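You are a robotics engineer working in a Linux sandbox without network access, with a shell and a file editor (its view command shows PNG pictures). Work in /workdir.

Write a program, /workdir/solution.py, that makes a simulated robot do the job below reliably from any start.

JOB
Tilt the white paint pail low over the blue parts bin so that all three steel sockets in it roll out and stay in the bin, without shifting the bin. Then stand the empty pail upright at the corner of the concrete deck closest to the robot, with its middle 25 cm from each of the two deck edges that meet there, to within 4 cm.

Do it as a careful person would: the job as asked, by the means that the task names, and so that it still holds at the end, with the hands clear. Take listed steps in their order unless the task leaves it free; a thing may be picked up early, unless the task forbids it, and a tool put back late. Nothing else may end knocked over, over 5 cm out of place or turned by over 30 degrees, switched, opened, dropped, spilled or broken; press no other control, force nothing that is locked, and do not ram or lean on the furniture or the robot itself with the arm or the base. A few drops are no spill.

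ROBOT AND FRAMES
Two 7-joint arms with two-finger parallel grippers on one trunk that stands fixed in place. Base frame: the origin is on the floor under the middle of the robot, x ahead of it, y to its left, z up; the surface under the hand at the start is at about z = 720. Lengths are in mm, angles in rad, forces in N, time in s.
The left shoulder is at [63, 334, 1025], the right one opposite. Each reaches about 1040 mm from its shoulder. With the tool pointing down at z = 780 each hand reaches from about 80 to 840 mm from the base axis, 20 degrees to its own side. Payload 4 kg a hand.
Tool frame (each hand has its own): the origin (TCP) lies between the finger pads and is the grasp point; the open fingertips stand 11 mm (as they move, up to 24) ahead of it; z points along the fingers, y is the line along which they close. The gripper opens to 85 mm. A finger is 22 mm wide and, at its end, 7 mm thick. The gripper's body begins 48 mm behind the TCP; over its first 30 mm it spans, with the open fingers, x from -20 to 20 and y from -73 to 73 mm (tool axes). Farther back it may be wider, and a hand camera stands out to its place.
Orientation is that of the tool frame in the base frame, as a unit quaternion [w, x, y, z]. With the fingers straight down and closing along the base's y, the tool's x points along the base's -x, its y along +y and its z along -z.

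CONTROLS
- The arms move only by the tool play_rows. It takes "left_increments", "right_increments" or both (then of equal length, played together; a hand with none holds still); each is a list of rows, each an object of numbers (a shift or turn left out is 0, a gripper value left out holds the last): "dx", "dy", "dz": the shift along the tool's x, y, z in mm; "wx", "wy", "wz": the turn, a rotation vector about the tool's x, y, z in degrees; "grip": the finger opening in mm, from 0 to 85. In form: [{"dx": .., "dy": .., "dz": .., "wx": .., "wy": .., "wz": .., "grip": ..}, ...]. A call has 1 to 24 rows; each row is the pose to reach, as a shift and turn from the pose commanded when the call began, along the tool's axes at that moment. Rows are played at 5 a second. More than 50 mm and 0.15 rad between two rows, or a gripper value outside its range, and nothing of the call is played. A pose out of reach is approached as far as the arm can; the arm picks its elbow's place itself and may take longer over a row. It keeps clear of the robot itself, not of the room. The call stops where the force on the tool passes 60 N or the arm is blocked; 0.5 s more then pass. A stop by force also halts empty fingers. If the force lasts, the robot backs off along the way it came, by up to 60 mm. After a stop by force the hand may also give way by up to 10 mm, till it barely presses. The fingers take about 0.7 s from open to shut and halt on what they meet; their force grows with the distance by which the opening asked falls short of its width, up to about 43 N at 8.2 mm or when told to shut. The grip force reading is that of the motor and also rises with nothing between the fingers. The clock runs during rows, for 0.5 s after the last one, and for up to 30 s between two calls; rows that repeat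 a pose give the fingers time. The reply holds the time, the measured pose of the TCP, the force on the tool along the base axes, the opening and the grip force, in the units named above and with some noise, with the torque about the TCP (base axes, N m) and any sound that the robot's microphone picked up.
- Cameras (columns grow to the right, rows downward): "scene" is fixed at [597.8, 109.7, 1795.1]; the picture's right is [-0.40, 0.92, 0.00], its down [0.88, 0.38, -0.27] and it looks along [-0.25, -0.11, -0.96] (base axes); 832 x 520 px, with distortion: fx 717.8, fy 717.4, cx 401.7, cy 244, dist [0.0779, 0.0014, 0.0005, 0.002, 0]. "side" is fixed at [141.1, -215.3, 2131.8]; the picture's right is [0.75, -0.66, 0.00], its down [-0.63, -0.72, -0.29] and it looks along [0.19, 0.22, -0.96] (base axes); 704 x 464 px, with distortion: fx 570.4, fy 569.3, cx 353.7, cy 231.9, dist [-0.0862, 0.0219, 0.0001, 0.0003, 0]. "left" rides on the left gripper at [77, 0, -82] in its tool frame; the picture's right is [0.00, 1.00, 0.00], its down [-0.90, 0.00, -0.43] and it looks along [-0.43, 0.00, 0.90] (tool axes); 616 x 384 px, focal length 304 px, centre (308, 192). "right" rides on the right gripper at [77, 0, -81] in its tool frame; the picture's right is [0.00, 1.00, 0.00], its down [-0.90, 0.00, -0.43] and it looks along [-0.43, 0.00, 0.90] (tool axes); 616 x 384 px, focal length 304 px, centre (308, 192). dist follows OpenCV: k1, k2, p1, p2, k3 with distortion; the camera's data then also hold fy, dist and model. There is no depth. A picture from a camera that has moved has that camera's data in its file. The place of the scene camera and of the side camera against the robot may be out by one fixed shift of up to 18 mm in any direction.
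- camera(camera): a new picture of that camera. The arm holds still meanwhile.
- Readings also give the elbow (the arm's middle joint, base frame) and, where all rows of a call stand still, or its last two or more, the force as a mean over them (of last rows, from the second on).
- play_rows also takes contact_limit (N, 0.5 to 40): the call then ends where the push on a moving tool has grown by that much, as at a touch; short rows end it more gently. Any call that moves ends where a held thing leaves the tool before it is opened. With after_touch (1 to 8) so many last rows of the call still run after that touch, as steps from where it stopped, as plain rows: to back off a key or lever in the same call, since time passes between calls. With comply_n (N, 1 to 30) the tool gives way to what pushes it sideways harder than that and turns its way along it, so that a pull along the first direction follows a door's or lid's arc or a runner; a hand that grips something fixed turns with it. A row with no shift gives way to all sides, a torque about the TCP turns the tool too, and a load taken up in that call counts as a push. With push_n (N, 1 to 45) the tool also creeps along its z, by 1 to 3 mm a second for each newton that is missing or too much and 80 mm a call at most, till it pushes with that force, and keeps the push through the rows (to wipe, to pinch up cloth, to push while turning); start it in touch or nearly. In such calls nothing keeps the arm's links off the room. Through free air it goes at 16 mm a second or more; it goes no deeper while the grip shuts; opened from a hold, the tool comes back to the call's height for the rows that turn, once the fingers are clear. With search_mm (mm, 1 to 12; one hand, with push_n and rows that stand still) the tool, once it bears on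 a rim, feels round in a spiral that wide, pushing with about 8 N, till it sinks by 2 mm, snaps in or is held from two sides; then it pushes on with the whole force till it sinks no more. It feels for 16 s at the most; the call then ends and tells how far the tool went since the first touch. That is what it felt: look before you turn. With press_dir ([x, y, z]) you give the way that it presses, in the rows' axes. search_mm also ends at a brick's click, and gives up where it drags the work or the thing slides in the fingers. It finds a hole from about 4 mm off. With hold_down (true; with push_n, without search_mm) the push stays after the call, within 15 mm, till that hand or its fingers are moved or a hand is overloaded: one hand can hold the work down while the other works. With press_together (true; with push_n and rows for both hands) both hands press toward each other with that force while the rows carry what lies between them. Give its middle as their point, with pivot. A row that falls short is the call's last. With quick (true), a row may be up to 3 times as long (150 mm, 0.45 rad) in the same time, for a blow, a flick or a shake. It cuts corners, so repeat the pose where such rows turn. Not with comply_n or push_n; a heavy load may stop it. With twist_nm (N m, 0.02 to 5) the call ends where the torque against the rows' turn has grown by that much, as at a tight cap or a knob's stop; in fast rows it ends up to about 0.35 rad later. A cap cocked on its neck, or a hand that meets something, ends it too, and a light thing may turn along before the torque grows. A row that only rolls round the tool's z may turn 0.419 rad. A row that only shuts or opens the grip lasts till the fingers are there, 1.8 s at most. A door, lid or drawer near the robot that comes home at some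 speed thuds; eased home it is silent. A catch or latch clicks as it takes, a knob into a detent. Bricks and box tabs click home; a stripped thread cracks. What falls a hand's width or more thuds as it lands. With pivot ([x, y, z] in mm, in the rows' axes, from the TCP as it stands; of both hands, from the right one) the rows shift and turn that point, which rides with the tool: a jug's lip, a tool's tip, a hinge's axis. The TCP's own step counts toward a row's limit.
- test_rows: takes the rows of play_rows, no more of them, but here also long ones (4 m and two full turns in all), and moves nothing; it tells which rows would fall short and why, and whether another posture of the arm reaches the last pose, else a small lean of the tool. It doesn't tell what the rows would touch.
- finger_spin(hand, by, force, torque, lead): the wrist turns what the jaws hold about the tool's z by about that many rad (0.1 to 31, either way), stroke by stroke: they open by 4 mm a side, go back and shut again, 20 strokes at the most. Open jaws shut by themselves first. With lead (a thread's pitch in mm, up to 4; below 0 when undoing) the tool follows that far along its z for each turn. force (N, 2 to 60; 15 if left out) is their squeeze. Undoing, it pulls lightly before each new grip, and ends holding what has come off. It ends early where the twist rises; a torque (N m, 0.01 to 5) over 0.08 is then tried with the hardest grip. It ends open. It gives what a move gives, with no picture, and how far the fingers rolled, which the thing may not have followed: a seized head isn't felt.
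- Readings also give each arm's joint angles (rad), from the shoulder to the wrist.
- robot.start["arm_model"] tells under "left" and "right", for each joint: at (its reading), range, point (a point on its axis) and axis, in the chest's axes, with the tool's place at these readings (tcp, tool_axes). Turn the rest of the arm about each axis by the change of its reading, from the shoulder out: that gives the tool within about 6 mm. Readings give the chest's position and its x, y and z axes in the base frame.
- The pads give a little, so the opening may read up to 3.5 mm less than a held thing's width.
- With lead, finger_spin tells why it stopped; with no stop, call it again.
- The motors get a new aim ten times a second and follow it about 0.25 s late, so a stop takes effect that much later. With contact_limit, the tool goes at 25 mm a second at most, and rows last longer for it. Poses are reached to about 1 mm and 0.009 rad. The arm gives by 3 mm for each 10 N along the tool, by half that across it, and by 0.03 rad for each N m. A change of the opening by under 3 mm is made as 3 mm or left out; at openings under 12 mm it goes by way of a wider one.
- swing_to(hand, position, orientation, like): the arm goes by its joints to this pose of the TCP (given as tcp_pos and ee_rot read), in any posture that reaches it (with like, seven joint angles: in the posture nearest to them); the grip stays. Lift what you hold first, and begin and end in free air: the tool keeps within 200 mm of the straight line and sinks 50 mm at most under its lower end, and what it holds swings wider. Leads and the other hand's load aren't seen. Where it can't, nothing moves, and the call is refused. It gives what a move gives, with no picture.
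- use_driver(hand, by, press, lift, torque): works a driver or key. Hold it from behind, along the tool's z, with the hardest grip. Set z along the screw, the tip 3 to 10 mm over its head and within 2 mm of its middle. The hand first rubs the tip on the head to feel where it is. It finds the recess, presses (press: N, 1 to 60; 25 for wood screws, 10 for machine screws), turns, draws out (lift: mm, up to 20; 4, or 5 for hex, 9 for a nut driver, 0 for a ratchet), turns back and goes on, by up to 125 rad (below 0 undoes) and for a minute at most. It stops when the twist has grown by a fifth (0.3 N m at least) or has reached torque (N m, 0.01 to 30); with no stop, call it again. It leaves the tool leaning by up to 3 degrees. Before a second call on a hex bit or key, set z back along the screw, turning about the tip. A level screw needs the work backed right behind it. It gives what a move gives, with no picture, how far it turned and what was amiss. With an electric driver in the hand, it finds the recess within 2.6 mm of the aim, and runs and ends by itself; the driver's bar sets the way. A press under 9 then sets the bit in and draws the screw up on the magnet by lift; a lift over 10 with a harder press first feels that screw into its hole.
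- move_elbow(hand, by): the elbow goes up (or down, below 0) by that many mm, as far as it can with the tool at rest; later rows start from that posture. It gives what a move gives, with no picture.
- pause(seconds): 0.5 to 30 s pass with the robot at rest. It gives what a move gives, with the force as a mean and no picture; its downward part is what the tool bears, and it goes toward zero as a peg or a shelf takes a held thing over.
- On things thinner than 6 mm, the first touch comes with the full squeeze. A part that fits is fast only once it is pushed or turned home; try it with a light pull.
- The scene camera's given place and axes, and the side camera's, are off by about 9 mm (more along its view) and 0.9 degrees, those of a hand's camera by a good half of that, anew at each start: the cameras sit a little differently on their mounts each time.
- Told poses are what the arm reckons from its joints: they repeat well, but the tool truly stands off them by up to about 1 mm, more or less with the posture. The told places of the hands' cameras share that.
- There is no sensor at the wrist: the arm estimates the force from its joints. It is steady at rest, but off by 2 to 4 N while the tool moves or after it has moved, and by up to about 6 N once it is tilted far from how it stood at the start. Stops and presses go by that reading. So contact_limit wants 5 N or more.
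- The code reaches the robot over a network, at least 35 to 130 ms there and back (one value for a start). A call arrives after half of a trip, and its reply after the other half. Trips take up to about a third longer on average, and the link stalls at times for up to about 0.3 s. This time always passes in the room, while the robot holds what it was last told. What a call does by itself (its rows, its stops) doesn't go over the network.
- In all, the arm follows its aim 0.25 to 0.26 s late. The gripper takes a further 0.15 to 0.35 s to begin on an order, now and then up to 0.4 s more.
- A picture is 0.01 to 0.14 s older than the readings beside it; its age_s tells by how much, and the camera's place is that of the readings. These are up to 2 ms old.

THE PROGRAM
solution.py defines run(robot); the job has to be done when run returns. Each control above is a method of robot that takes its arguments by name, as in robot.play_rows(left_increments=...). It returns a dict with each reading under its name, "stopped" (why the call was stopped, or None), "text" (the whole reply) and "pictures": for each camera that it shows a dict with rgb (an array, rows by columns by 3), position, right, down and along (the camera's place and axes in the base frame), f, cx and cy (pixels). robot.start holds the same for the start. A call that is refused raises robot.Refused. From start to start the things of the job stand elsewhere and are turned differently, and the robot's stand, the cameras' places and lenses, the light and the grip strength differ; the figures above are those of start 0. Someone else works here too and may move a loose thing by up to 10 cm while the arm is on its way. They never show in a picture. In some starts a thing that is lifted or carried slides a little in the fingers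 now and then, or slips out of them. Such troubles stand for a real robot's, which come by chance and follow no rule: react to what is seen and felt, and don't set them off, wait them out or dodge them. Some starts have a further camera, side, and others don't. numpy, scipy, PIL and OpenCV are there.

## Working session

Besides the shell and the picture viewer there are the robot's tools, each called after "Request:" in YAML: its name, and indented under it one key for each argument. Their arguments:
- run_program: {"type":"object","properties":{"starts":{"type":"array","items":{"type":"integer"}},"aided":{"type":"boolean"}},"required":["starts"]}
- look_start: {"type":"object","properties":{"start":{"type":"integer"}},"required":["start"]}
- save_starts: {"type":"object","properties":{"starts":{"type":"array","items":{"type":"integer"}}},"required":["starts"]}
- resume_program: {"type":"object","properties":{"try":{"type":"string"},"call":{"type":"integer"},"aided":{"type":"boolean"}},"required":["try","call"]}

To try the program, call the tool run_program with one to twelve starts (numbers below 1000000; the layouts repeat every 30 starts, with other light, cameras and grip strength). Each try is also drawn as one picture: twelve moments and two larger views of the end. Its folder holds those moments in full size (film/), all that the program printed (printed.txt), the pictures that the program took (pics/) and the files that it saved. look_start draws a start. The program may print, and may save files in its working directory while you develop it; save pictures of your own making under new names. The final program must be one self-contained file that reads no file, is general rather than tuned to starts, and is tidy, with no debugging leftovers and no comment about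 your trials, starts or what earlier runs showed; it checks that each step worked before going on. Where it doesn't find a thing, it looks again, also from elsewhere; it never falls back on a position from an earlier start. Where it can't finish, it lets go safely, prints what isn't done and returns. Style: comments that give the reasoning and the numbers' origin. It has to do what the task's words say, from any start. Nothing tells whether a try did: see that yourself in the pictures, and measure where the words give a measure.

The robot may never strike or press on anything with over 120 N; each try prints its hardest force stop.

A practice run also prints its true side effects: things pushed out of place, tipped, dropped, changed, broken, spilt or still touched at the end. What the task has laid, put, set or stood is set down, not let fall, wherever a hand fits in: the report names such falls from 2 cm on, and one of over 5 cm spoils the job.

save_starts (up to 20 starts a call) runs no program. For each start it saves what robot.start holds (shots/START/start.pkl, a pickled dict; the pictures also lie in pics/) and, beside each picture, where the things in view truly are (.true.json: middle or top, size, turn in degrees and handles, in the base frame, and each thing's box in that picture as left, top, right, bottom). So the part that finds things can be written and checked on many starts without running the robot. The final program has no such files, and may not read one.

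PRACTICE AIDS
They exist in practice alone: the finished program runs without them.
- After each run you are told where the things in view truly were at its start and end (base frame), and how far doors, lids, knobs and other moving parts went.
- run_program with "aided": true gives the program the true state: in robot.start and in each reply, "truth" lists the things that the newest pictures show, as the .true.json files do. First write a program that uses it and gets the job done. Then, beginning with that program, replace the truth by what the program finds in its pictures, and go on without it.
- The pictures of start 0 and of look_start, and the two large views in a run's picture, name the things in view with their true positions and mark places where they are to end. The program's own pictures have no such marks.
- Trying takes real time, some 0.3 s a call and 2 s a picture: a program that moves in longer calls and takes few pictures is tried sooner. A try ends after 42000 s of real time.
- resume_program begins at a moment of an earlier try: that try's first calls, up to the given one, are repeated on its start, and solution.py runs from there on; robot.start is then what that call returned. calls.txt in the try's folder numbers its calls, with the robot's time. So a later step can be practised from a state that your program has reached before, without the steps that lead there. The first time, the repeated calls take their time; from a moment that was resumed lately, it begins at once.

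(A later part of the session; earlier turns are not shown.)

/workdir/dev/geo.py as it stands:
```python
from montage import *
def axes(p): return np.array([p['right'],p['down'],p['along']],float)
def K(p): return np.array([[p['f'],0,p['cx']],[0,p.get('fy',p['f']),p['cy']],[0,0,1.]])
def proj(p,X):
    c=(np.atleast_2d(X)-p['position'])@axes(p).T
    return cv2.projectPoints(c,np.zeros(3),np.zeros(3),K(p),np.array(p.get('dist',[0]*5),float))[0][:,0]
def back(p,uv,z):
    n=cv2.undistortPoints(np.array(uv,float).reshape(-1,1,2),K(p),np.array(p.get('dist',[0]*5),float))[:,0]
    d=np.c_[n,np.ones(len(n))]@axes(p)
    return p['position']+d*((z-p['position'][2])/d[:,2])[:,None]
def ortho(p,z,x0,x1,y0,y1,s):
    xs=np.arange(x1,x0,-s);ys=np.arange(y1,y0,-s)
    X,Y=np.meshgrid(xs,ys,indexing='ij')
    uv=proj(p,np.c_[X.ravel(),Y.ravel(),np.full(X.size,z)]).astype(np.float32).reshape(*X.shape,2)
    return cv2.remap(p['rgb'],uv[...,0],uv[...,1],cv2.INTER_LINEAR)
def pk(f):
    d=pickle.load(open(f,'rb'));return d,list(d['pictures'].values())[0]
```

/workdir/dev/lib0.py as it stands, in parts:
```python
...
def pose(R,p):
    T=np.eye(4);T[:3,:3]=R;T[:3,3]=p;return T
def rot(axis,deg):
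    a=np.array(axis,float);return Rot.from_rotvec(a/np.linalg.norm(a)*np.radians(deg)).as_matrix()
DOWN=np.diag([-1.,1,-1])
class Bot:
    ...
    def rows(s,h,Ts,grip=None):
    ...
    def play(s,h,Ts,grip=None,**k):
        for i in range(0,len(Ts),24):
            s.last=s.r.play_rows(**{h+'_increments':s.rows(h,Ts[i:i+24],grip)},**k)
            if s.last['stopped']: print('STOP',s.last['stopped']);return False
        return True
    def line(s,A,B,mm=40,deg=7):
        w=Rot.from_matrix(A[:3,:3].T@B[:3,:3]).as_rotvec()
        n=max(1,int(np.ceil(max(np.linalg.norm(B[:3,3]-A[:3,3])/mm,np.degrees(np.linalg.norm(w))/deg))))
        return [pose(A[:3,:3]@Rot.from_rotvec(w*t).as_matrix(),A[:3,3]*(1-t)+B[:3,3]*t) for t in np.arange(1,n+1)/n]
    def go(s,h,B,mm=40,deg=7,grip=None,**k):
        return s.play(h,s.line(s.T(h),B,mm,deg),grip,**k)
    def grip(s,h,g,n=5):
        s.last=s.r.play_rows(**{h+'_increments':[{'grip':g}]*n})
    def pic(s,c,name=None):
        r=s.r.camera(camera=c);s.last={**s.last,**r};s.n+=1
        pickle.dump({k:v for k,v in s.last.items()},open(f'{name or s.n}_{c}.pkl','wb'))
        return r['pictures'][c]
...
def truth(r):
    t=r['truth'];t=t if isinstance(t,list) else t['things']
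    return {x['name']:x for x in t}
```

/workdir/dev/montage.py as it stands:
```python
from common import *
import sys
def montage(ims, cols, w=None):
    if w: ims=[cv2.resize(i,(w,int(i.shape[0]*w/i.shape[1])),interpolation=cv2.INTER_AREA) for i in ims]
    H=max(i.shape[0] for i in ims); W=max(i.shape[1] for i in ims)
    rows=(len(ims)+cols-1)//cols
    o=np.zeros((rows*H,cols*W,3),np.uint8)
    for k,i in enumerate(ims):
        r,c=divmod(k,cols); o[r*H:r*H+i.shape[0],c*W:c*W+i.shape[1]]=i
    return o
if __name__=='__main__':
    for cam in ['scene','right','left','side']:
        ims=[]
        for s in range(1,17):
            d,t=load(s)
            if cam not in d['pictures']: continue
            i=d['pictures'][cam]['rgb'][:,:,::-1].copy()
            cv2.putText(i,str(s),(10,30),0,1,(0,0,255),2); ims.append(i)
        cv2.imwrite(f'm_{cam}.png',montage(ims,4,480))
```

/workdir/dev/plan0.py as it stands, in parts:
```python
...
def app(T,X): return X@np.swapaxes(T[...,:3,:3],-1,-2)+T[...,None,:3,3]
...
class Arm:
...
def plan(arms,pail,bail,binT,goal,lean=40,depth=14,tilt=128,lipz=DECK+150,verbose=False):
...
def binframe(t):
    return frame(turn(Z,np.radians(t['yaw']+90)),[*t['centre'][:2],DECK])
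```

```bash
cd /workdir/dev; cat > e3.py <<'E'
def run(robot):
    log=open('log.txt','w')
    def say(*a): print(*a,file=log,flush=True)
    import builtins
    b=Bot(robot);t=truth(robot.start)
    arms={h:Arm(robot.start,h) for h in ('right','left')}
    p=np.array(t['paint pail']['centre'][:2]);binT=binframe(t['parts bin'])
    r=plan(arms,p,np.radians(48.8),binT,None,lean=0,depth=26,tilt=120)[0]
    h=r['h'];o='left' if h=='right' else 'right';sg=1 if o=='left' else -1
    say('plan',h,r['C'],r['sc'],p,t['parts bin']['centre'])
    b.go(o,pose(rot([0,0,1],sg*60)@DOWN,[300,sg*600,1150]))
    Ts=list(r['W']@r['G'])
    T=Ts[0].copy();T[2,3]+=50;q=Rot.from_matrix(T[:3,:3]).as_quat()
    b.last=robot.swing_to(hand=h,position=T[:3,3].tolist(),orientation=[q[3],q[0],q[1],q[2]],like=r['q0'].tolist())
    def st(tag,k,scene=False):
        if 'heard' in b.last['text']:say([x for x in b.last['text'].split('\n') if 'heard' in x])
        if b.last['stopped']:say('STOPPED',b.last['stopped'])
        b.pic(h,tag);t=truth(b.last)
        if scene:b.pic('scene',tag);t={**truth(b.last),**t}
        l=b.last;P=t.get('paint pail',{})
        loc=np.round(app(np.linalg.inv(b.T(h)),np.array([P.get('centre',[0,0,0])]))[0])
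        say(tag,l['time'],'w',l[h+'_gripper_width'],l[h+'_finger_force'],'F',l[h+'_wrist_force'][2],'P',P.get('centre'),'tilt',P.get('tilt'),'inh',loc,'B',t.get('parts bin',{}).get('centre'),'e',np.round(np.linalg.norm(b.T(h)[:3,3]-Ts[k][:3,3]),1),
          'dq',np.round(np.abs(np.array(l[h+'_joint angles'])-r['Q'][k]).max(),1),[np.round(app(np.linalg.inv(binT),np.array([v['centre']]))[0]).astype(int).tolist() for n,v in sorted(t.items()) if 'socket' in n] if k>19 else '')
        return t
    b.go(h,Ts[0],grip=40);t=st('pre',0,True)
    if np.linalg.norm(np.array(t['paint pail']['centre'][:2])-p)>5:
        say('PAIL MOVED',t);return
    say(robot.test_rows(**{h+'_increments':b.rows(h,Ts[1:4]+Ts[5:20:2]+Ts[20:])})['text'])
    b.go(h,Ts[1],mm=15);b.grip(h,0);st('c',1)
    b.go(h,Ts[2],mm=15);st('l',2)
    k0=2
    for k in (7,13,19,21,23,24,25):
        path=[];A=b.T(h)
        for j in range(k0+1,k+1):path+=b.line(A,Ts[j],25,5 if k<20 else 2 if k<22 else .35);A=Ts[j]
        b.play(h,path);k0=k
        t=st(f'k{k}',k,k in(19,25))
        if b.last[h+'_gripper_width']<1.5 or b.last['stopped']: say('LOST');st('lost',k,True);return
        if k==19 and np.linalg.norm(np.array(t.get('parts bin',{}).get('centre',binT[:3,3])[:2])-binT[:2,3])>5: say('BIN MOVED');return
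    path=[];A=b.T(h)
    for j in range(24,1,-1):path+=b.line(A,Ts[j],30,6);A=Ts[j]
    b.play(h,path);st('back',2)
    T=Ts[1].copy();T[2,3]+=12;b.go(h,T,mm=20);T[2,3]-=22;b.go(h,T,mm=3,contact_limit=6)
    b.grip(h,40);b.go(h,Ts[0]);st('end',0)
E
sed -i "s/if s.last\['stopped'\]: print('STOP',s.last\['stopped'\]);return False/if s.last['stopped']: return False/" lib0.py
cat lib0.py plan0.py e3.py > ../solution.py
```

```text
(no output)
```

Request:
run_program:
  starts: [1,2,3,4,5,6,7,8]
  aided: true

```text
start 1: the program ran to its end; ended at 72 s after 36 calls; force stops 0; side effects: none; picture: runs/006_start1/film.png
truly, at the start (base frame, mm): paint pail middle [430.0, -80.0, 815.0], turned -90.0 degrees; parts bin middle [311.0, 159.0, 782.0], turned 18.0 degrees; 14 mm socket middle [430.0, -110.0, 740.0], turned -90.0 degrees; 17 mm socket middle [405.0, -80.0, 740.0], turned -90.0 degrees; 19 mm socket middle [455.0, -80.0, 740.0], turned -90.0 degrees; deck end top [410.0, -230.0, 720.0], turned -90.0 degrees; pail handle middle [474.0, -30.0, 907.0], turned to -0.0 degrees (shut 0.0, open 160.0)
truly, at the end (base frame, mm): paint pail middle [429.0, -80.0, 815.0], turned -90.0 degrees; parts bin middle [307.0, 157.0, 782.0], turned 18.0 degrees; 14 mm socket middle [257.0, 138.0, 735.0], turned -145.0 degrees; 17 mm socket middle [239.0, 207.0, 740.0], turned -141.0 degrees; 19 mm socket middle [332.0, 67.0, 738.0], turned 108.0 degrees; pail handle middle [473.0, -31.0, 907.0], turned to -0.0 degrees (shut 0.0, open 160.0)
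truly, parts that move: pail handle turns from 0 (shut) to 160 (open) degrees: -0 at the start, -0 to 0.1 on the way, -0 at the end

start 2: the program ran to its end; ended at 64 s after 36 calls; force stops 0; side effects: none; picture: runs/006_start2/film.png
truly, at the start (base frame, mm): paint pail middle [430.0, -80.0, 815.0], turned -90.0 degrees; parts bin middle [688.0, 204.0, 782.0], turned -56.0 degrees; 14 mm socket middle [430.0, -110.0, 740.0], turned -90.0 degrees; 17 mm socket middle [405.0, -80.0, 740.0], turned -90.0 degrees; 19 mm socket middle [455.0, -80.0, 740.0], turned -90.0 degrees; deck end top [410.0, -230.0, 720.0], turned -90.0 degrees; pail handle middle [474.0, -30.0, 907.0], turned to -0.0 degrees (shut 0.0, open 160.0)
truly, at the end (base frame, mm): paint pail middle [432.0, -83.0, 815.0], turned -93.0 degrees; parts bin middle [686.0, 207.0, 782.0], turned -56.0 degrees; 14 mm socket middle [645.0, 230.0, 740.0], turned 140.0 degrees; 17 mm socket middle [688.0, 271.0, 736.0], turned 108.0 degrees; 19 mm socket middle [776.0, 219.0, 738.0], turned 158.0 degrees; deck end top [410.0, -230.0, 720.0], turned -90.0 degrees; pail handle middle [478.0, -35.0, 907.0], turned to -0.0 degrees (shut 0.0, open 160.0)
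truly, parts that move: pail handle turns from 0 (shut) to 160 (open) degrees: -0 at the start, -0 to -0 on the way, -0 at the end

start 3: the program ran to its end; ended at 25 s after 15 calls; force stops 0; side effects: none; picture: runs/006_start3/film.png
truly, at the start (base frame, mm): paint pail middle [480.0, -80.0, 815.0], turned -90.0 degrees; parts bin middle [456.0, 364.0, 782.0], turned -43.0 degrees; 14 mm socket middle [480.0, -110.0, 740.0], turned -90.0 degrees; 17 mm socket middle [455.0, -80.0, 740.0], turned -90.0 degrees; 19 mm socket middle [505.0, -80.0, 740.0], turned -90.0 degrees; deck end top [460.0, -230.0, 720.0], turned -90.0 degrees; pail handle middle [524.0, -30.0, 907.0], turned to -0.0 degrees (shut 0.0, open 160.0)
truly, at the end (base frame, mm): paint pail middle [465.0, -95.0, 815.0], turned -93.0 degrees; parts bin middle [456.0, 364.0, 782.0], turned -43.0 degrees; 14 mm socket middle [449.0, -146.0, 735.0], turned -26.0 degrees; 17 mm socket middle [440.0, -103.0, 740.0], turned -94.0 degrees; 19 mm socket middle [498.0, -82.0, 740.0], turned -93.0 degrees; deck end top [460.0, -230.0, 720.0], turned -90.0 degrees; pail handle middle [511.0, -48.0, 907.0], turned to 0.0 degrees (shut 0.0, open 160.0)
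truly, parts that move: pail handle turns from 0 (shut) to 160 (open) degrees: -0 at the start, -0 to -0 on the way, 0 at the end

start 4: the program ran to its end; ended at 63 s after 36 calls; force stops 0; side effects: pail tipped; picture: runs/006_start4/film.png
truly, at the start (base frame, mm): paint pail middle [430.0, -130.0, 815.0], turned -90.0 degrees; parts bin middle [434.0, 303.0, 782.0], turned 145.0 degrees; 14 mm socket middle [430.0, -160.0, 740.0], turned -90.0 degrees; 17 mm socket middle [405.0, -130.0, 740.0], turned -90.0 degrees; 19 mm socket middle [455.0, -130.0, 740.0], turned -90.0 degrees; deck end top [410.0, -280.0, 720.0], turned -90.0 degrees; pail handle middle [474.0, -80.0, 907.0], turned to -0.0 degrees (shut 0.0, open 160.0)
truly, at the end (base frame, mm): paint pail middle [365.0, -37.0, 798.0], turned -141.0 degrees; parts bin middle [437.0, 300.0, 782.0], turned 145.0 degrees; 14 mm socket middle [460.0, 274.0, 735.0], turned -43.0 degrees; 17 mm socket middle [386.0, 236.0, 737.0], turned 148.0 degrees; 19 mm socket middle [411.0, 279.0, 738.0], turned -102.0 degrees; deck end top [410.0, -280.0, 720.0], turned -90.0 degrees; pail handle middle [259.0, 68.0, 798.0], turned to 84.6 degrees (shut 0.0, open 160.0)
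truly, parts that move: pail handle turns from 0 (shut) to 160 (open) degrees: -0 at the start, -0 to 84.6 on the way, 84.6 at the end

start 5: the program ran to its end; ended at 68 s after 36 calls; force stops 0; side effects: none; picture: runs/006_start5/film.png
truly, at the start (base frame, mm): paint pail middle [430.0, -30.0, 815.0], turned -90.0 degrees; parts bin middle [462.0, 497.0, 782.0], turned 116.0 degrees; 14 mm socket middle [430.0, -60.0, 740.0], turned -90.0 degrees; 17 mm socket middle [405.0, -30.0, 740.0], turned -90.0 degrees; 19 mm socket middle [455.0, -30.0, 740.0], turned -90.0 degrees; deck end top [410.0, -180.0, 720.0], turned -90.0 degrees; pail handle middle [474.0, 20.0, 907.0], turned to -0.0 degrees (shut 0.0, open 160.0)
truly, at the end (base frame, mm): paint pail middle [424.0, -32.0, 815.0], turned -86.0 degrees; parts bin middle [462.0, 494.0, 782.0], turned 116.0 degrees; 14 mm socket middle [446.0, 430.0, 734.0], turned 53.0 degrees; 17 mm socket middle [453.0, 462.0, 736.0], turned -164.0 degrees; 19 mm socket middle [376.0, 448.0, 738.0], turned -155.0 degrees; deck end top [410.0, -180.0, 720.0], turned -90.0 degrees; pail handle middle [464.0, 21.0, 907.0], turned to -0.0 degrees (shut 0.0, open 160.0); degreaser bottle trigger middle [757.0, -415.0, 945.0], turned to -0.0 degrees (shut 0.0, open 20.0); degreaser bottle middle [770.0, -380.0, 855.0], turned 70.0 degrees
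truly, parts that move: pail handle turns from 0 (shut) to 160 (open) degrees: -0 at the start, -0 to 0.1 on the way, -0 at the end; degreaser bottle trigger turns from 0 (shut) to 20 (open) degrees: -0 at the start, -0 to -0 on the way, -0 at the end

start 6: the program ran to its end; ended at 73 s after 36 calls; force stops 1, the hardest at 66 N; side effects: parts bin was pushed out of place; picture: runs/006_start6/film.png
truly, at the start (base frame, mm): paint pail middle [480.0, -80.0, 815.0], turned -90.0 degrees; parts bin middle [358.0, 358.0, 782.0], turned 55.0 degrees; 14 mm socket middle [480.0, -110.0, 740.0], turned -90.0 degrees; 17 mm socket middle [455.0, -80.0, 740.0], turned -90.0 degrees; 19 mm socket middle [505.0, -80.0, 740.0], turned -90.0 degrees; deck end top [460.0, -230.0, 720.0], turned -90.0 degrees; pail handle middle [524.0, -30.0, 907.0], turned to -0.0 degrees (shut 0.0, open 160.0)
truly, at the end (base frame, mm): paint pail middle [458.0, -160.0, 815.0], turned -111.0 degrees; parts bin middle [461.0, 257.0, 783.0], turned 66.0 degrees; 14 mm socket middle [513.0, -137.0, 740.0], turned 148.0 degrees; 17 mm socket middle [475.0, -104.0, 740.0], turned -149.0 degrees; 19 mm socket middle [496.0, -120.0, 740.0], turned 125.0 degrees; deck end top [460.0, -230.0, 720.0], turned -90.0 degrees; pail handle middle [516.0, -129.0, 907.0], turned to 0.0 degrees (shut 0.0, open 160.0)
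truly, parts that move: pail handle turns from 0 (shut) to 160 (open) degrees: -0 at the start, -0 to -0 on the way, 0 at the end

start 7: the program ran to its end; ended at 65 s after 36 calls; force stops 0; side effects: none; picture: runs/006_start7/film.png
truly, at the start (base frame, mm): paint pail middle [430.0, -80.0, 815.0], turned -90.0 degrees; parts bin middle [341.0, 361.0, 782.0], turned -105.0 degrees; 14 mm socket middle [430.0, -110.0, 740.0], turned -90.0 degrees; 17 mm socket middle [405.0, -80.0, 740.0], turned -90.0 degrees; 19 mm socket middle [455.0, -80.0, 740.0], turned -90.0 degrees; deck end top [410.0, -230.0, 720.0], turned -90.0 degrees; pail handle middle [474.0, -30.0, 907.0], turned to -0.0 degrees (shut 0.0, open 160.0)
truly, at the end (base frame, mm): paint pail middle [428.0, -78.0, 815.0], turned -92.0 degrees; parts bin middle [342.0, 359.0, 782.0], turned -105.0 degrees; 14 mm socket middle [352.0, 314.0, 740.0], turned -140.0 degrees; 17 mm socket middle [418.0, 281.0, 737.0], turned -110.0 degrees; 19 mm socket middle [424.0, 314.0, 738.0], turned 47.0 degrees; deck end top [410.0, -230.0, 720.0], turned -90.0 degrees; pail handle middle [473.0, -30.0, 907.0], turned to -0.0 degrees (shut 0.0, open 160.0)
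truly, parts that move: pail handle turns from 0 (shut) to 160 (open) degrees: -0 at the start, -0 to 0.1 on the way, -0 at the end

start 8: the program ran to its end; ended at 73 s after 36 calls; force stops 0; side effects: none; picture: runs/006_start8/film.png
truly, at the start (base frame, mm): paint pail middle [430.0, -30.0, 815.0], turned -90.0 degrees; parts bin middle [554.0, 388.0, 782.0], turned -6.0 degrees; 14 mm socket middle [430.0, -60.0, 740.0], turned -90.0 degrees; 17 mm socket middle [405.0, -30.0, 740.0], turned -90.0 degrees; 19 mm socket middle [455.0, -30.0, 740.0], turned -90.0 degrees; deck end top [410.0, -180.0, 720.0], turned -90.0 degrees; pail handle middle [474.0, 20.0, 907.0], turned to -0.0 degrees (shut 0.0, open 160.0)
truly, at the end (base frame, mm): paint pail middle [424.0, -33.0, 815.0], turned -85.0 degrees; parts bin middle [553.0, 388.0, 782.0], turned -6.0 degrees; 14 mm socket middle [505.0, 452.0, 735.0], turned -3.0 degrees; 17 mm socket middle [511.0, 405.0, 740.0], turned -180.0 degrees; 19 mm socket middle [543.0, 482.0, 737.0], turned -163.0 degrees; deck end top [410.0, -180.0, 720.0], turned -90.0 degrees; pail handle middle [463.0, 21.0, 907.0], turned to -0.0 degrees (shut 0.0, open 160.0); degreaser bottle middle [770.0, -380.0, 855.0], turned 70.0 degrees
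truly, parts that move: pail handle turns from 0 (shut) to 160 (open) degrees: -0 at the start, -0 to 0.1 on the way, -0 at the end
```

```bash
cd /workdir/runs; for d in 006*; do echo == $d; cut -c1-230 $d/log.txt; done
```

```text
== 006_start1
plan right [ -1. -60. 200.  80.   0.] 0.8989631801450682 [430. -80.] [311.0, 159.0, 782.0]
pre 13.9 w 40.1 0.0 F -1.6 P [430.0, -80.0, 815.0] tilt 0 inh [ -0.  76. 138.] B [311.0, 159.0, 782.0] e 0.6 dq 0.1 
every row is in reach
c 18.0 w 5.4 22.9 F -0.6 P [431.0, -80.0, 815.0] tilt 0 inh [-0. 76. 70.] B [311.0, 159.0, 782.0] e 0.8 dq 0.1 
l 20.1 w 5.4 22.3 F -6.8 P [428.0, -81.0, 890.0] tilt 3 inh [-1. 76. 72.] B [311.0, 159.0, 782.0] e 0.5 dq 0.1 
k7 24.0 w 5.4 22.5 F -4.4 P [418.0, 48.0, 991.0] tilt 21 inh [-1. 75. 72.] B [311.0, 159.0, 782.0] e 0.8 dq 0.1 
k13 28.5 w 5.4 22.6 F -3.4 P [467.0, 168.0, 990.0] tilt 51 inh [-2. 75. 72.] B [311.0, 159.0, 782.0] e 1.4 dq 0.1 
k19 33.6 w 5.4 23.1 F -2.5 P [463.0, 183.0, 960.0] tilt 80 inh [-3. 76. 70.] B [311.0, 159.0, 782.0] e 0.9 dq 0.8 
k21 36.4 w 5.4 23.2 F -2.9 P [444.0, 180.0, 954.0] tilt 96 inh [-2. 76. 70.] B [311.0, 159.0, 782.0] e 1.2 dq 0.9 [[-18, -216, 183], [-28, -212, 202], [-48, -210, 185]]
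['heard: thud, thud, thud']
k23 44.9 w 5.4 22.7 F -0.3 P [424.0, 176.0, 972.0] tilt 108 inh [-1. 76. 70.] B [307.0, 157.0, 782.0] e 0.3 dq 0.9 [[-3, 58, 15], [68, 54, 20], [-93, 8, 18]]
k24 49.2 w 5.4 22.5 F -0.8 P [414.0, 175.0, 977.0] tilt 114 inh [-2. 76. 71.] B [307.0, 157.0, 782.0] e 0.9 dq 0.9 [[-3, 58, 15], [68, 54, 20], [-94, 8, 18]]
k25 53.5 w 5.4 22.7 F -0.2 P [403.0, 174.0, 984.0] tilt 121 inh [-2. 76. 70.] B [307.0, 157.0, 782.0] e 0.8 dq 0.8 [[-3, 58, 15], [68, 54, 20], [-94, 8, 18]]
back 64.6 w 5.4 23.1 F -4.0 P [429.0, -82.0, 892.0] tilt 2 inh [-2. 75. 72.] B [307.0, 157.0, 782.0] e 1.0 dq 0.7 
end 71.4 w 40.1 0.1 F -3.4 P [429.0, -80.0, 815.0] tilt 0 inh [ -0.  74. 140.] B [307.0, 157.0, 782.0] e 1.1 dq 0.6 
== 006_start2
plan left [  1.   0. 200.  80.   0.] 1.2767634742907852 [430. -80.] [688.0, 204.0, 782.0]
pre 15.8 w 40.0 0.0 F 1.8 P [430.0, -80.0, 815.0] tilt 0 inh [ -0. -76. 138.] B [688.0, 204.0, 782.0] e 0.6 dq 0.0 
every row is in reach
c 19.7 w 2.9 32.9 F 1.3 P [433.0, -81.0, 815.0] tilt 0 inh [  3. -76.  70.] B [688.0, 204.0, 782.0] e 0.8 dq 0.0 
l 21.6 w 2.9 32.9 F -3.4 P [432.0, -84.0, 892.0] tilt 3 inh [  3. -75.  72.] B [688.0, 204.0, 782.0] e 1.2 dq 0.0 
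k7 24.7 w 2.9 31.4 F -1.8 P [503.0, -72.0, 992.0] tilt 21 inh [  3. -75.  71.] B [688.0, 204.0, 782.0] e 1.5 dq 0.0 
k13 27.7 w 2.9 32.2 F -2.9 P [631.0, -25.0, 993.0] tilt 51 inh [  3. -75.  70.] B [688.0, 204.0, 782.0] e 0.7 dq 0.0 
k19 30.8 w 2.9 31.6 F -1.9 P [753.0, 64.0, 962.0] tilt 81 inh [  3. -75.  69.] B [688.0, 204.0, 782.0] e 1.2 dq 0.1 
k21 33.3 w 2.9 32.6 F -2.2 P [746.0, 83.0, 958.0] tilt 96 inh [  3. -75.  70.] B [688.0, 204.0, 782.0] e 1.2 dq 0.1 [[-36, -209, 205], [-52, -209, 188], [-18, -215, 190]]
['heard: thud, thud']
k23 41.7 w 2.9 32.0 F -0.5 P [737.0, 99.0, 976.0] tilt 109 inh [  2. -75.  71.] B [686.0, 207.0, 782.0] e 1.1 dq 0.1 [[-21, 46, 20], [37, 56, 16], [81, -36, 18]]
k24 45.5 w 2.9 32.6 F 0.6 P [732.0, 112.0, 979.0] tilt 114 inh [  3. -75.  70.] B [686.0, 207.0, 782.0] e 1.2 dq 0.1 [[-21, 46, 20], [37, 56, 16], [81, -37, 18]]
k25 50.1 w 2.9 32.7 F 0.1 P [727.0, 121.0, 986.0] tilt 121 inh [  2. -75.  71.] B [686.0, 207.0, 782.0] e 0.2 dq 0.0 [[-21, 46, 20], [37, 56, 16], [81, -37, 18]]
back 56.7 w 2.9 33.0 F 1.0 P [429.0, -82.0, 892.0] tilt 2 inh [  2. -74.  71.] B [686.0, 207.0, 782.0] e 1.8 dq 0.1 
end 63.5 w 40.0 0.1 F 1.1 P [432.0, -83.0, 815.0] tilt 0 inh [  3. -75. 140.] B [686.0, 207.0, 782.0] e 0.9 dq 0.0 
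== 006_start3
plan left [  1.   0. 200.  60.   0.] 0.8674297020547088 [480. -80.] [456.0, 364.0, 782.0]
pre 15.8 w 41.0 0.0 F 0.9 P [480.0, -80.0, 815.0] tilt 0 inh [ -1. -76. 139.] B [456.0, 364.0, 782.0] e 0.5 dq 0.0 
every row is in reach
c 19.8 w 3.1 17.4 F 1.4 P [482.0, -81.0, 815.0] tilt 0 inh [  3. -76.  70.] B [456.0, 364.0, 782.0] e 0.6 dq 0.0 
STOPPED stopped in row 6 (left hand): the held thing left the tool; the commanded pose is now the measured one
l 21.8 w 0.0 15.0 F 1.4 P [465.0, -95.0, 815.0] tilt 0 inh [ -2. -55. 149.] B [456.0, 364.0, 782.0] e 1.2 dq 0.0 
k7 24.8 w 0.0 15.3 F 1.8 P [465.0, -95.0, 815.0] tilt 0 inh [  1. -75. 260.] B [456.0, 364.0, 782.0] e 1.0 dq 0.0 
LOST
lost 24.8 w 0.0 15.3 F 1.8 P [465.0, -95.0, 815.0] tilt 0 inh [  1. -75. 260.] B [456.0, 364.0, 782.0] e 1.0 dq 0.0 
== 006_start4
plan right [ -1. -60. 200.  60.   0.] 1.1335446540261649 [ 430. -130.] [434.0, 303.0, 782.0]
pre 13.4 w 40.0 0.1 F -0.6 P [430.0, -130.0, 815.0] tilt 0 inh [ -1.  75. 140.] B [434.0, 303.0, 782.0] e 1.1 dq 0.0 
every row is in reach
c 17.5 w 5.5 33.1 F 1.3 P [431.0, -131.0, 815.0] tilt 0 inh [-2. 76. 70.] B [434.0, 303.0, 782.0] e 0.2 dq 0.0 
l 19.4 w 4.0 30.9 F -5.2 P [426.0, -136.0, 887.0] tilt 3 inh [-6. 75. 75.] B [434.0, 303.0, 782.0] e 0.4 dq 0.0 
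k7 22.4 w 4.0 30.1 F -3.7 P [390.0, 23.0, 986.0] tilt 21 inh [-6. 75. 74.] B [434.0, 303.0, 782.0] e 2.1 dq 0.0 
k13 25.4 w 3.5 31.0 F -4.1 P [364.0, 249.0, 989.0] tilt 51 inh [-6. 75. 75.] B [434.0, 303.0, 782.0] e 0.9 dq 0.1 
k19 28.4 w 3.5 30.3 F -5.7 P [361.0, 446.0, 958.0] tilt 80 inh [-6. 76. 73.] B [434.0, 303.0, 782.0] e 0.7 dq 0.1 
k21 31.1 w 4.0 30.5 F -4.0 P [368.0, 429.0, 955.0] tilt 97 inh [-7. 76. 74.] B [434.0, 303.0, 782.0] e 0.5 dq 0.2 [[-92, -205, 185], [-98, -198, 205], [-114, -192, 186]]
['heard: thud, thud, thud']
k23 39.1 w 3.5 30.6 F -3.1 P [377.0, 412.0, 972.0] tilt 109 inh [-6. 76. 73.] B [437.0, 300.0, 782.0] e 1.4 dq 0.2 [[10, 42, 15], [82, -4, 17], [34, -5, 18]]
k24 43.1 w 3.5 30.8 F -3.8 P [382.0, 400.0, 978.0] tilt 115 inh [-6. 75. 74.] B [437.0, 300.0, 782.0] e 1.3 dq 0.2 [[10, 39, 15], [82, -4, 17], [34, -5, 18]]
k25 47.1 w 3.5 30.5 F -3.5 P [387.0, 391.0, 985.0] tilt 120 inh [-6. 75. 74.] B [437.0, 300.0, 782.0] e 1.2 dq 0.2 [[10, 39, 15], [82, -4, 17], [34, -5, 18]]
['heard: thud']
STOPPED stopped in row 8 (right hand): the held thing left the tool; the commanded pose is now the measured one
back 54.7 w 0.0 27.1 F -0.6 P [467.0, 30.0, 810.0] tilt 84 inh [104. 121. 243.] B [437.0, 300.0, 782.0] e 112.6 dq 0.4 
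end 62.5 w 40.0 0.1 F -0.5 P [365.0, -37.0, 798.0] tilt 89 inh [ 78.  -6. 156.] B [437.0, 300.0, 782.0] e 0.8 dq 0.1 
== 006_start5
plan left [ -1.  60. 160.  60.   0.] 0.8237151574823122 [430. -30.] [462.0, 497.0, 782.0]
pre 12.7 w 40.3 0.1 F -0.5 P [430.0, -30.0, 815.0] tilt 0 inh [ -0.  76. 139.] B [462.0, 497.0, 782.0] e 0.8 dq 0.0 
every row is in reach
c 16.9 w 4.0 41.3 F 0.8 P [426.0, -31.0, 815.0] tilt 0 inh [ 5. 76. 71.] B [462.0, 497.0, 782.0] e 1.1 dq 0.0 
l 18.7 w 4.0 41.6 F -5.8 P [424.0, -34.0, 891.0] tilt 2 inh [ 6. 74. 72.] B [462.0, 497.0, 782.0] e 0.7 dq 0.0 
k7 22.6 w 4.0 41.1 F -3.8 P [501.0, 123.0, 990.0] tilt 22 inh [ 7. 76. 71.] B [462.0, 497.0, 782.0] e 1.2 dq 0.0 
k13 26.8 w 4.0 41.1 F -4.5 P [539.0, 416.0, 989.0] tilt 51 inh [ 6. 75. 71.] B [462.0, 497.0, 782.0] e 1.3 dq 0.0 
k19 30.0 w 4.0 41.6 F -5.2 P [478.0, 654.0, 960.0] tilt 81 inh [ 6. 75. 70.] B [462.0, 497.0, 782.0] e 1.0 dq 0.0 
k21 32.6 w 4.0 40.7 F -3.9 P [478.0, 633.0, 953.0] tilt 96 inh [ 7. 76. 70.] B [462.0, 497.0, 782.0] e 0.5 dq 0.0 [[-119, -180, 203], [-130, -176, 184], [-109, -188, 183]]
['heard: thud']
k23 41.0 w 4.0 41.3 F -2.5 P [477.0, 615.0, 972.0] tilt 109 inh [ 7. 75. 70.] B [462.0, 494.0, 782.0] e 0.8 dq 0.0 [[44, 53, 14], [23, 28, 16], [98, 7, 18]]
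k24 45.0 w 4.0 41.3 F -2.0 P [476.0, 604.0, 976.0] tilt 114 inh [ 7. 75. 70.] B [462.0, 494.0, 782.0] e 0.6 dq 0.0 [[44, 53, 14], [23, 28, 16], [99, 6, 18]]
k25 49.3 w 4.0 41.5 F -2.6 P [475.0, 592.0, 983.0] tilt 121 inh [ 6. 75. 71.] B [462.0, 494.0, 782.0] e 0.9 dq 0.0 [[44, 53, 14], [23, 28, 16], [99, 6, 18]]
back 60.9 w 3.6 41.7 F -1.9 P [423.0, -36.0, 894.0] tilt 2 inh [ 7. 75. 72.] B [462.0, 494.0, 782.0] e 3.5 dq 0.0 
end 67.5 w 40.0 0.0 F 0.9 P [424.0, -32.0, 815.0] tilt 0 inh [  7.  76. 139.] B [462.0, 494.0, 782.0] e 0.7 dq 0.0 
== 006_start6
plan right [  1. -30. 135. 140.   0.] 0.925691529902876 [480. -80.] [358.0, 358.0, 782.0]
pre 19.6 w 40.3 0.1 F -0.7 P [480.0, -80.0, 815.0] tilt 0 inh [ -1. -76. 139.] B [358.0, 358.0, 782.0] e 0.5 dq 0.1 
every row is in reach
c 23.9 w 4.3 32.6 F 1.2 P [481.0, -82.0, 815.0] tilt 0 inh [  4. -76.  70.] B [358.0, 358.0, 782.0] e 0.7 dq 0.1 
l 25.9 w 3.2 30.2 F -6.0 P [476.0, -86.0, 853.0] tilt 5 inh [  4. -72. 110.] B [358.0, 358.0, 782.0] e 0.8 dq 0.1 
k7 29.1 w 3.2 30.5 F -5.9 P [404.0, 83.0, 954.0] tilt 22 inh [  3. -74. 109.] B [358.0, 358.0, 782.0] e 1.8 dq 0.1 
k13 32.5 w 2.9 30.1 F -4.3 P [338.0, 321.0, 964.0] tilt 48 inh [ 11. -75. 107.] B [358.0, 358.0, 782.0] e 1.8 dq 0.1 
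k19 36.4 w 3.2 30.1 F -4.9 P [303.0, 528.0, 946.0] tilt 76 inh [ 14. -78. 105.] B [358.0, 358.0, 782.0] e 1.9 dq 0.1 
k21 39.1 w 4.1 31.6 F -0.9 P [313.0, 506.0, 941.0] tilt 87 inh [ 16. -85.  97.] B [358.0, 358.0, 782.0] e 1.0 dq 0.1 [[189, -128, 157], [183, -136, 178], [171, -150, 160]]
k23 47.7 w 5.5 33.1 F -2.5 P [323.0, 483.0, 951.0] tilt 93 inh [ 21. -94.  87.] B [358.0, 358.0, 782.0] e 0.4 dq 0.1 [[169, -121, 175], [162, -128, 196], [150, -143, 178]]
k24 52.0 w 3.2 31.3 F 1.3 P [256.0, 448.0, 921.0] tilt 69 inh [ 96. -69.  61.] B [358.0, 358.0, 783.0] e 1.8 dq 0.1 [[180, 10, 119], [189, 2, 138], [184, -15, 120]]
k25 55.6 w 3.2 30.3 F 1.3 P [263.0, 441.0, 923.0] tilt 71 inh [ 95. -71.  59.] B [358.0, 358.0, 783.0] e 0.8 dq 0.1 [[174, 6, 122], [182, -1, 142], [178, -18, 124]]
back 65.4 w 4.3 31.1 F -4.3 P [469.0, -132.0, 845.0] tilt 28 inh [ 43. -50. 123.] B [461.0, 257.0, 783.0] e 3.9 dq 0.1 
end 72.5 w 40.0 0.0 F -2.7 P [458.0, -160.0, 815.0] tilt 0 inh [ 68. -29. 140.] B [461.0, 257.0, 783.0] e 0.7 dq 0.1 
== 006_start7
plan right [ -1. -60. 200. -40.   0.] 1.1619123180898183 [430. -80.] [341.0, 361.0, 782.0]
pre 13.1 w 40.0 0.1 F 0.6 P [430.0, -80.0, 815.0] tilt 0 inh [ -1.  76. 139.] B [341.0, 361.0, 782.0] e 0.3 dq 0.1 
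every row is in reach
c 17.2 w 5.5 33.5 F 1.6 P [431.0, -80.0, 815.0] tilt 0 inh [-1. 76. 70.] B [341.0, 361.0, 782.0] e 0.3 dq 0.1 
l 19.2 w 5.3 33.4 F -4.2 P [428.0, -82.0, 890.0] tilt 3 inh [-2. 75. 72.] B [341.0, 361.0, 782.0] e 1.1 dq 0.1 
k7 22.3 w 5.3 33.1 F -3.9 P [365.0, 73.0, 990.0] tilt 21 inh [-2. 76. 71.] B [341.0, 361.0, 782.0] e 1.9 dq 0.1 
k13 25.5 w 5.3 33.4 F -3.5 P [293.0, 295.0, 992.0] tilt 51 inh [-3. 75. 71.] B [341.0, 361.0, 782.0] e 1.2 dq 0.1 
k19 28.9 w 5.3 33.6 F -3.4 P [246.0, 490.0, 961.0] tilt 81 inh [-3. 77. 70.] B [341.0, 361.0, 782.0] e 1.8 dq 0.0 
k21 31.5 w 5.3 33.8 F -2.6 P [260.0, 474.0, 953.0] tilt 97 inh [-3. 77. 69.] B [341.0, 361.0, 782.0] e 0.9 dq 0.0 [[-177, 132, 180], [-172, 134, 202], [-160, 151, 185]]
['heard: thud']
k23 40.2 w 5.3 33.3 F -1.3 P [270.0, 459.0, 972.0] tilt 109 inh [-3. 77. 70.] B [342.0, 359.0, 782.0] e 1.5 dq 0.0 [[23, -43, 20], [95, -57, 17], [92, -24, 18]]
k24 44.5 w 5.3 33.2 F -1.4 P [276.0, 449.0, 975.0] tilt 114 inh [-3. 77. 69.] B [342.0, 359.0, 782.0] e 0.7 dq 0.0 [[23, -43, 20], [95, -57, 17], [92, -24, 18]]
k25 49.0 w 5.3 33.3 F -0.4 P [283.0, 439.0, 982.0] tilt 121 inh [-3. 76. 69.] B [342.0, 359.0, 782.0] e 0.7 dq 0.1 [[23, -43, 20], [95, -57, 17], [92, -24, 18]]
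back 58.3 w 5.3 32.9 F -1.8 P [430.0, -83.0, 894.0] tilt 2 inh [-2. 75. 71.] B [342.0, 359.0, 782.0] e 1.6 dq 0.1 
end 64.9 w 40.0 0.0 F 0.0 P [429.0, -80.0, 815.0] tilt 0 inh [  0.  75. 140.] B [342.0, 359.0, 782.0] e 1.1 dq 0.1 
== 006_start8
plan left [ -1.  60. 160.  60.   1.] 0.8766678734649178 [430. -30.] [554.0, 388.0, 782.0]
pre 23.5 w 39.6 0.0 F 2.5 P [430.0, -30.0, 815.0] tilt 0 inh [ -1.  76. 139.] B [554.0, 388.0, 782.0] e 1.3 dq 0.0 
every row is in reach
c 27.5 w 3.6 18.3 F 4.1 P [426.0, -31.0, 815.0] tilt 0 inh [ 5. 76. 70.] B [554.0, 388.0, 782.0] e 0.7 dq 0.0 
l 29.3 w 3.6 18.2 F -3.7 P [425.0, -34.0, 891.0] tilt 3 inh [ 5. 74. 72.] B [554.0, 388.0, 782.0] e 1.2 dq 0.1 
k7 32.4 w 3.6 18.1 F -3.9 P [502.0, 32.0, 991.0] tilt 22 inh [ 5. 74. 71.] B [554.0, 388.0, 782.0] e 0.7 dq 0.2 
k13 35.4 w 3.6 18.3 F -1.2 P [602.0, 149.0, 991.0] tilt 51 inh [ 6. 75. 70.] B [554.0, 388.0, 782.0] e 0.7 dq 0.0 
k19 38.5 w 3.6 18.1 F -3.3 P [678.0, 291.0, 958.0] tilt 80 inh [ 7. 75. 70.] B [554.0, 388.0, 782.0] e 1.7 dq 0.2 
k21 41.5 w 3.6 18.0 F 1.0 P [662.0, 302.0, 954.0] tilt 97 inh [ 7. 76. 70.] B [554.0, 388.0, 782.0] e 0.5 dq 0.2 [[-128, -175, 207], [-130, -178, 185], [-108, -190, 185]]
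['heard: thud']
k23 49.9 w 3.6 18.6 F 2.4 P [646.0, 313.0, 969.0] tilt 108 inh [ 7. 76. 70.] B [553.0, 388.0, 782.0] e 0.2 dq 0.4 [[59, 55, 15], [12, 45, 20], [92, 21, 17]]
k24 54.3 w 3.6 18.4 F 2.4 P [638.0, 319.0, 977.0] tilt 114 inh [ 7. 75. 71.] B [553.0, 388.0, 782.0] e 0.2 dq 0.4 [[59, 55, 15], [12, 45, 20], [92, 21, 17]]
k25 58.6 w 3.6 18.2 F 1.8 P [628.0, 326.0, 982.0] tilt 121 inh [ 7. 76. 70.] B [553.0, 388.0, 782.0] e 0.2 dq 0.4 [[59, 55, 15], [12, 45, 20], [92, 21, 17]]
back 66.8 w 3.6 18.4 F -0.8 P [424.0, -32.0, 891.0] tilt 2 inh [ 6. 75. 72.] B [553.0, 388.0, 782.0] e 1.7 dq 0.3 
end 73.2 w 40.0 0.1 F -0.3 P [424.0, -33.0, 815.0] tilt 0 inh [  6.  75. 139.] B [553.0, 388.0, 782.0] e 0.3 dq 0.4 
```

View /workdir/runs/006_start4/film.png

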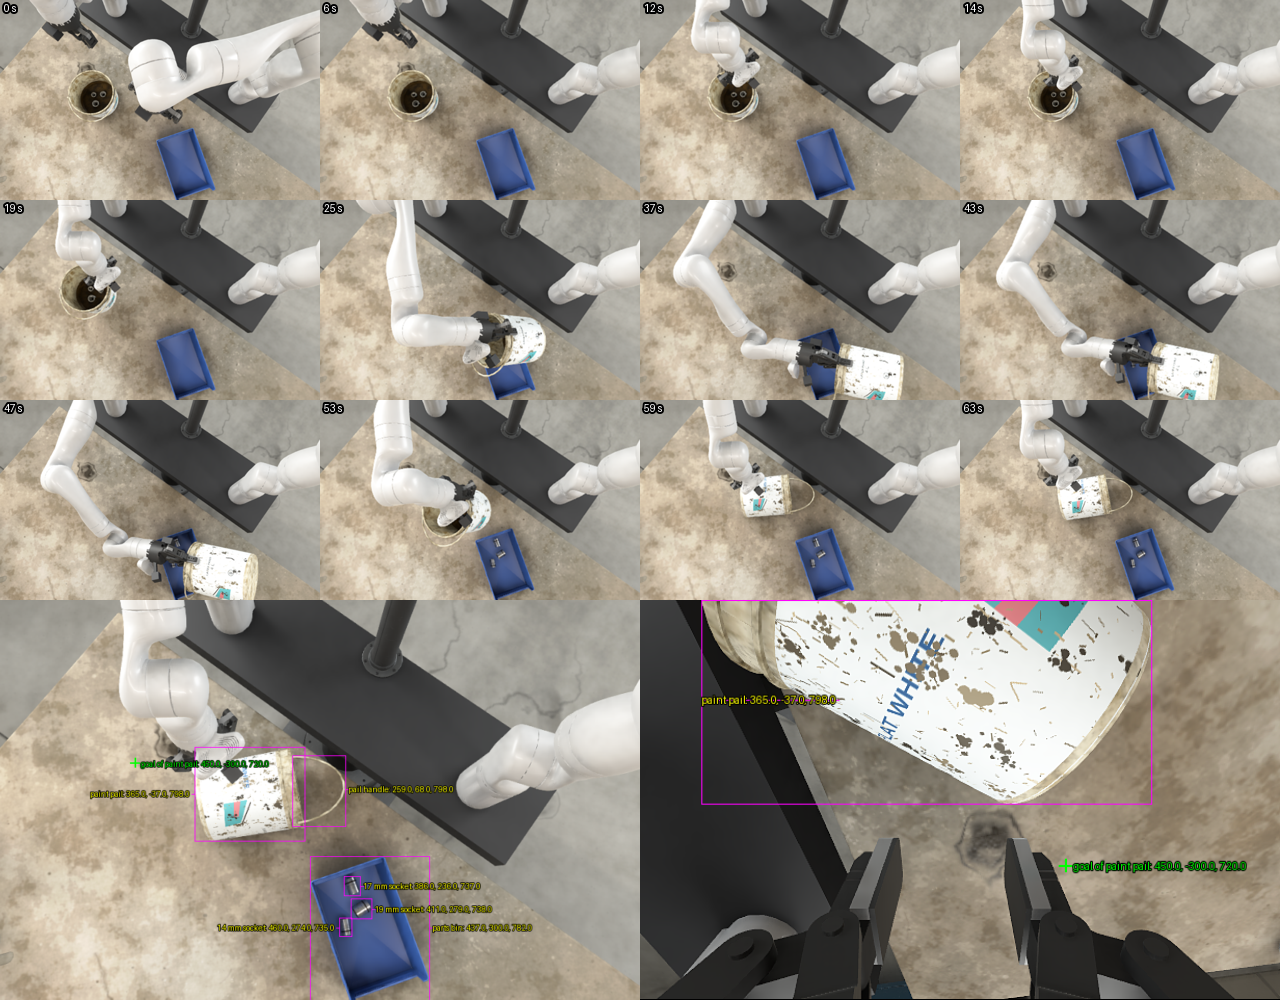

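```bash
cd /workdir/dev; python3 -c "
from geo import *
ims=[]
for s,n in [(6,'pre_right'),(6,'c_right'),(6,'l_right'),(6,'k19_right'),(4,'c_right'),(4,'k19_right'),(4,'k25_right'),(4,'back_right'),(8,'k13_left'),(8,'k21_left'),(8,'k23_left'),(3,'l_left')]:
    d,p=pk(f'../runs/006_start{s}/{n}.pkl')
    i=p['rgb'][:,:,::-1].copy();cv2.putText(i,f'{s} {n}',(10,30),0,0.9,(0,0,255),2); ims.append(i)
cv2.imwrite('m.png',montage(ims,4,462))
"
```

```text
(no output)
```

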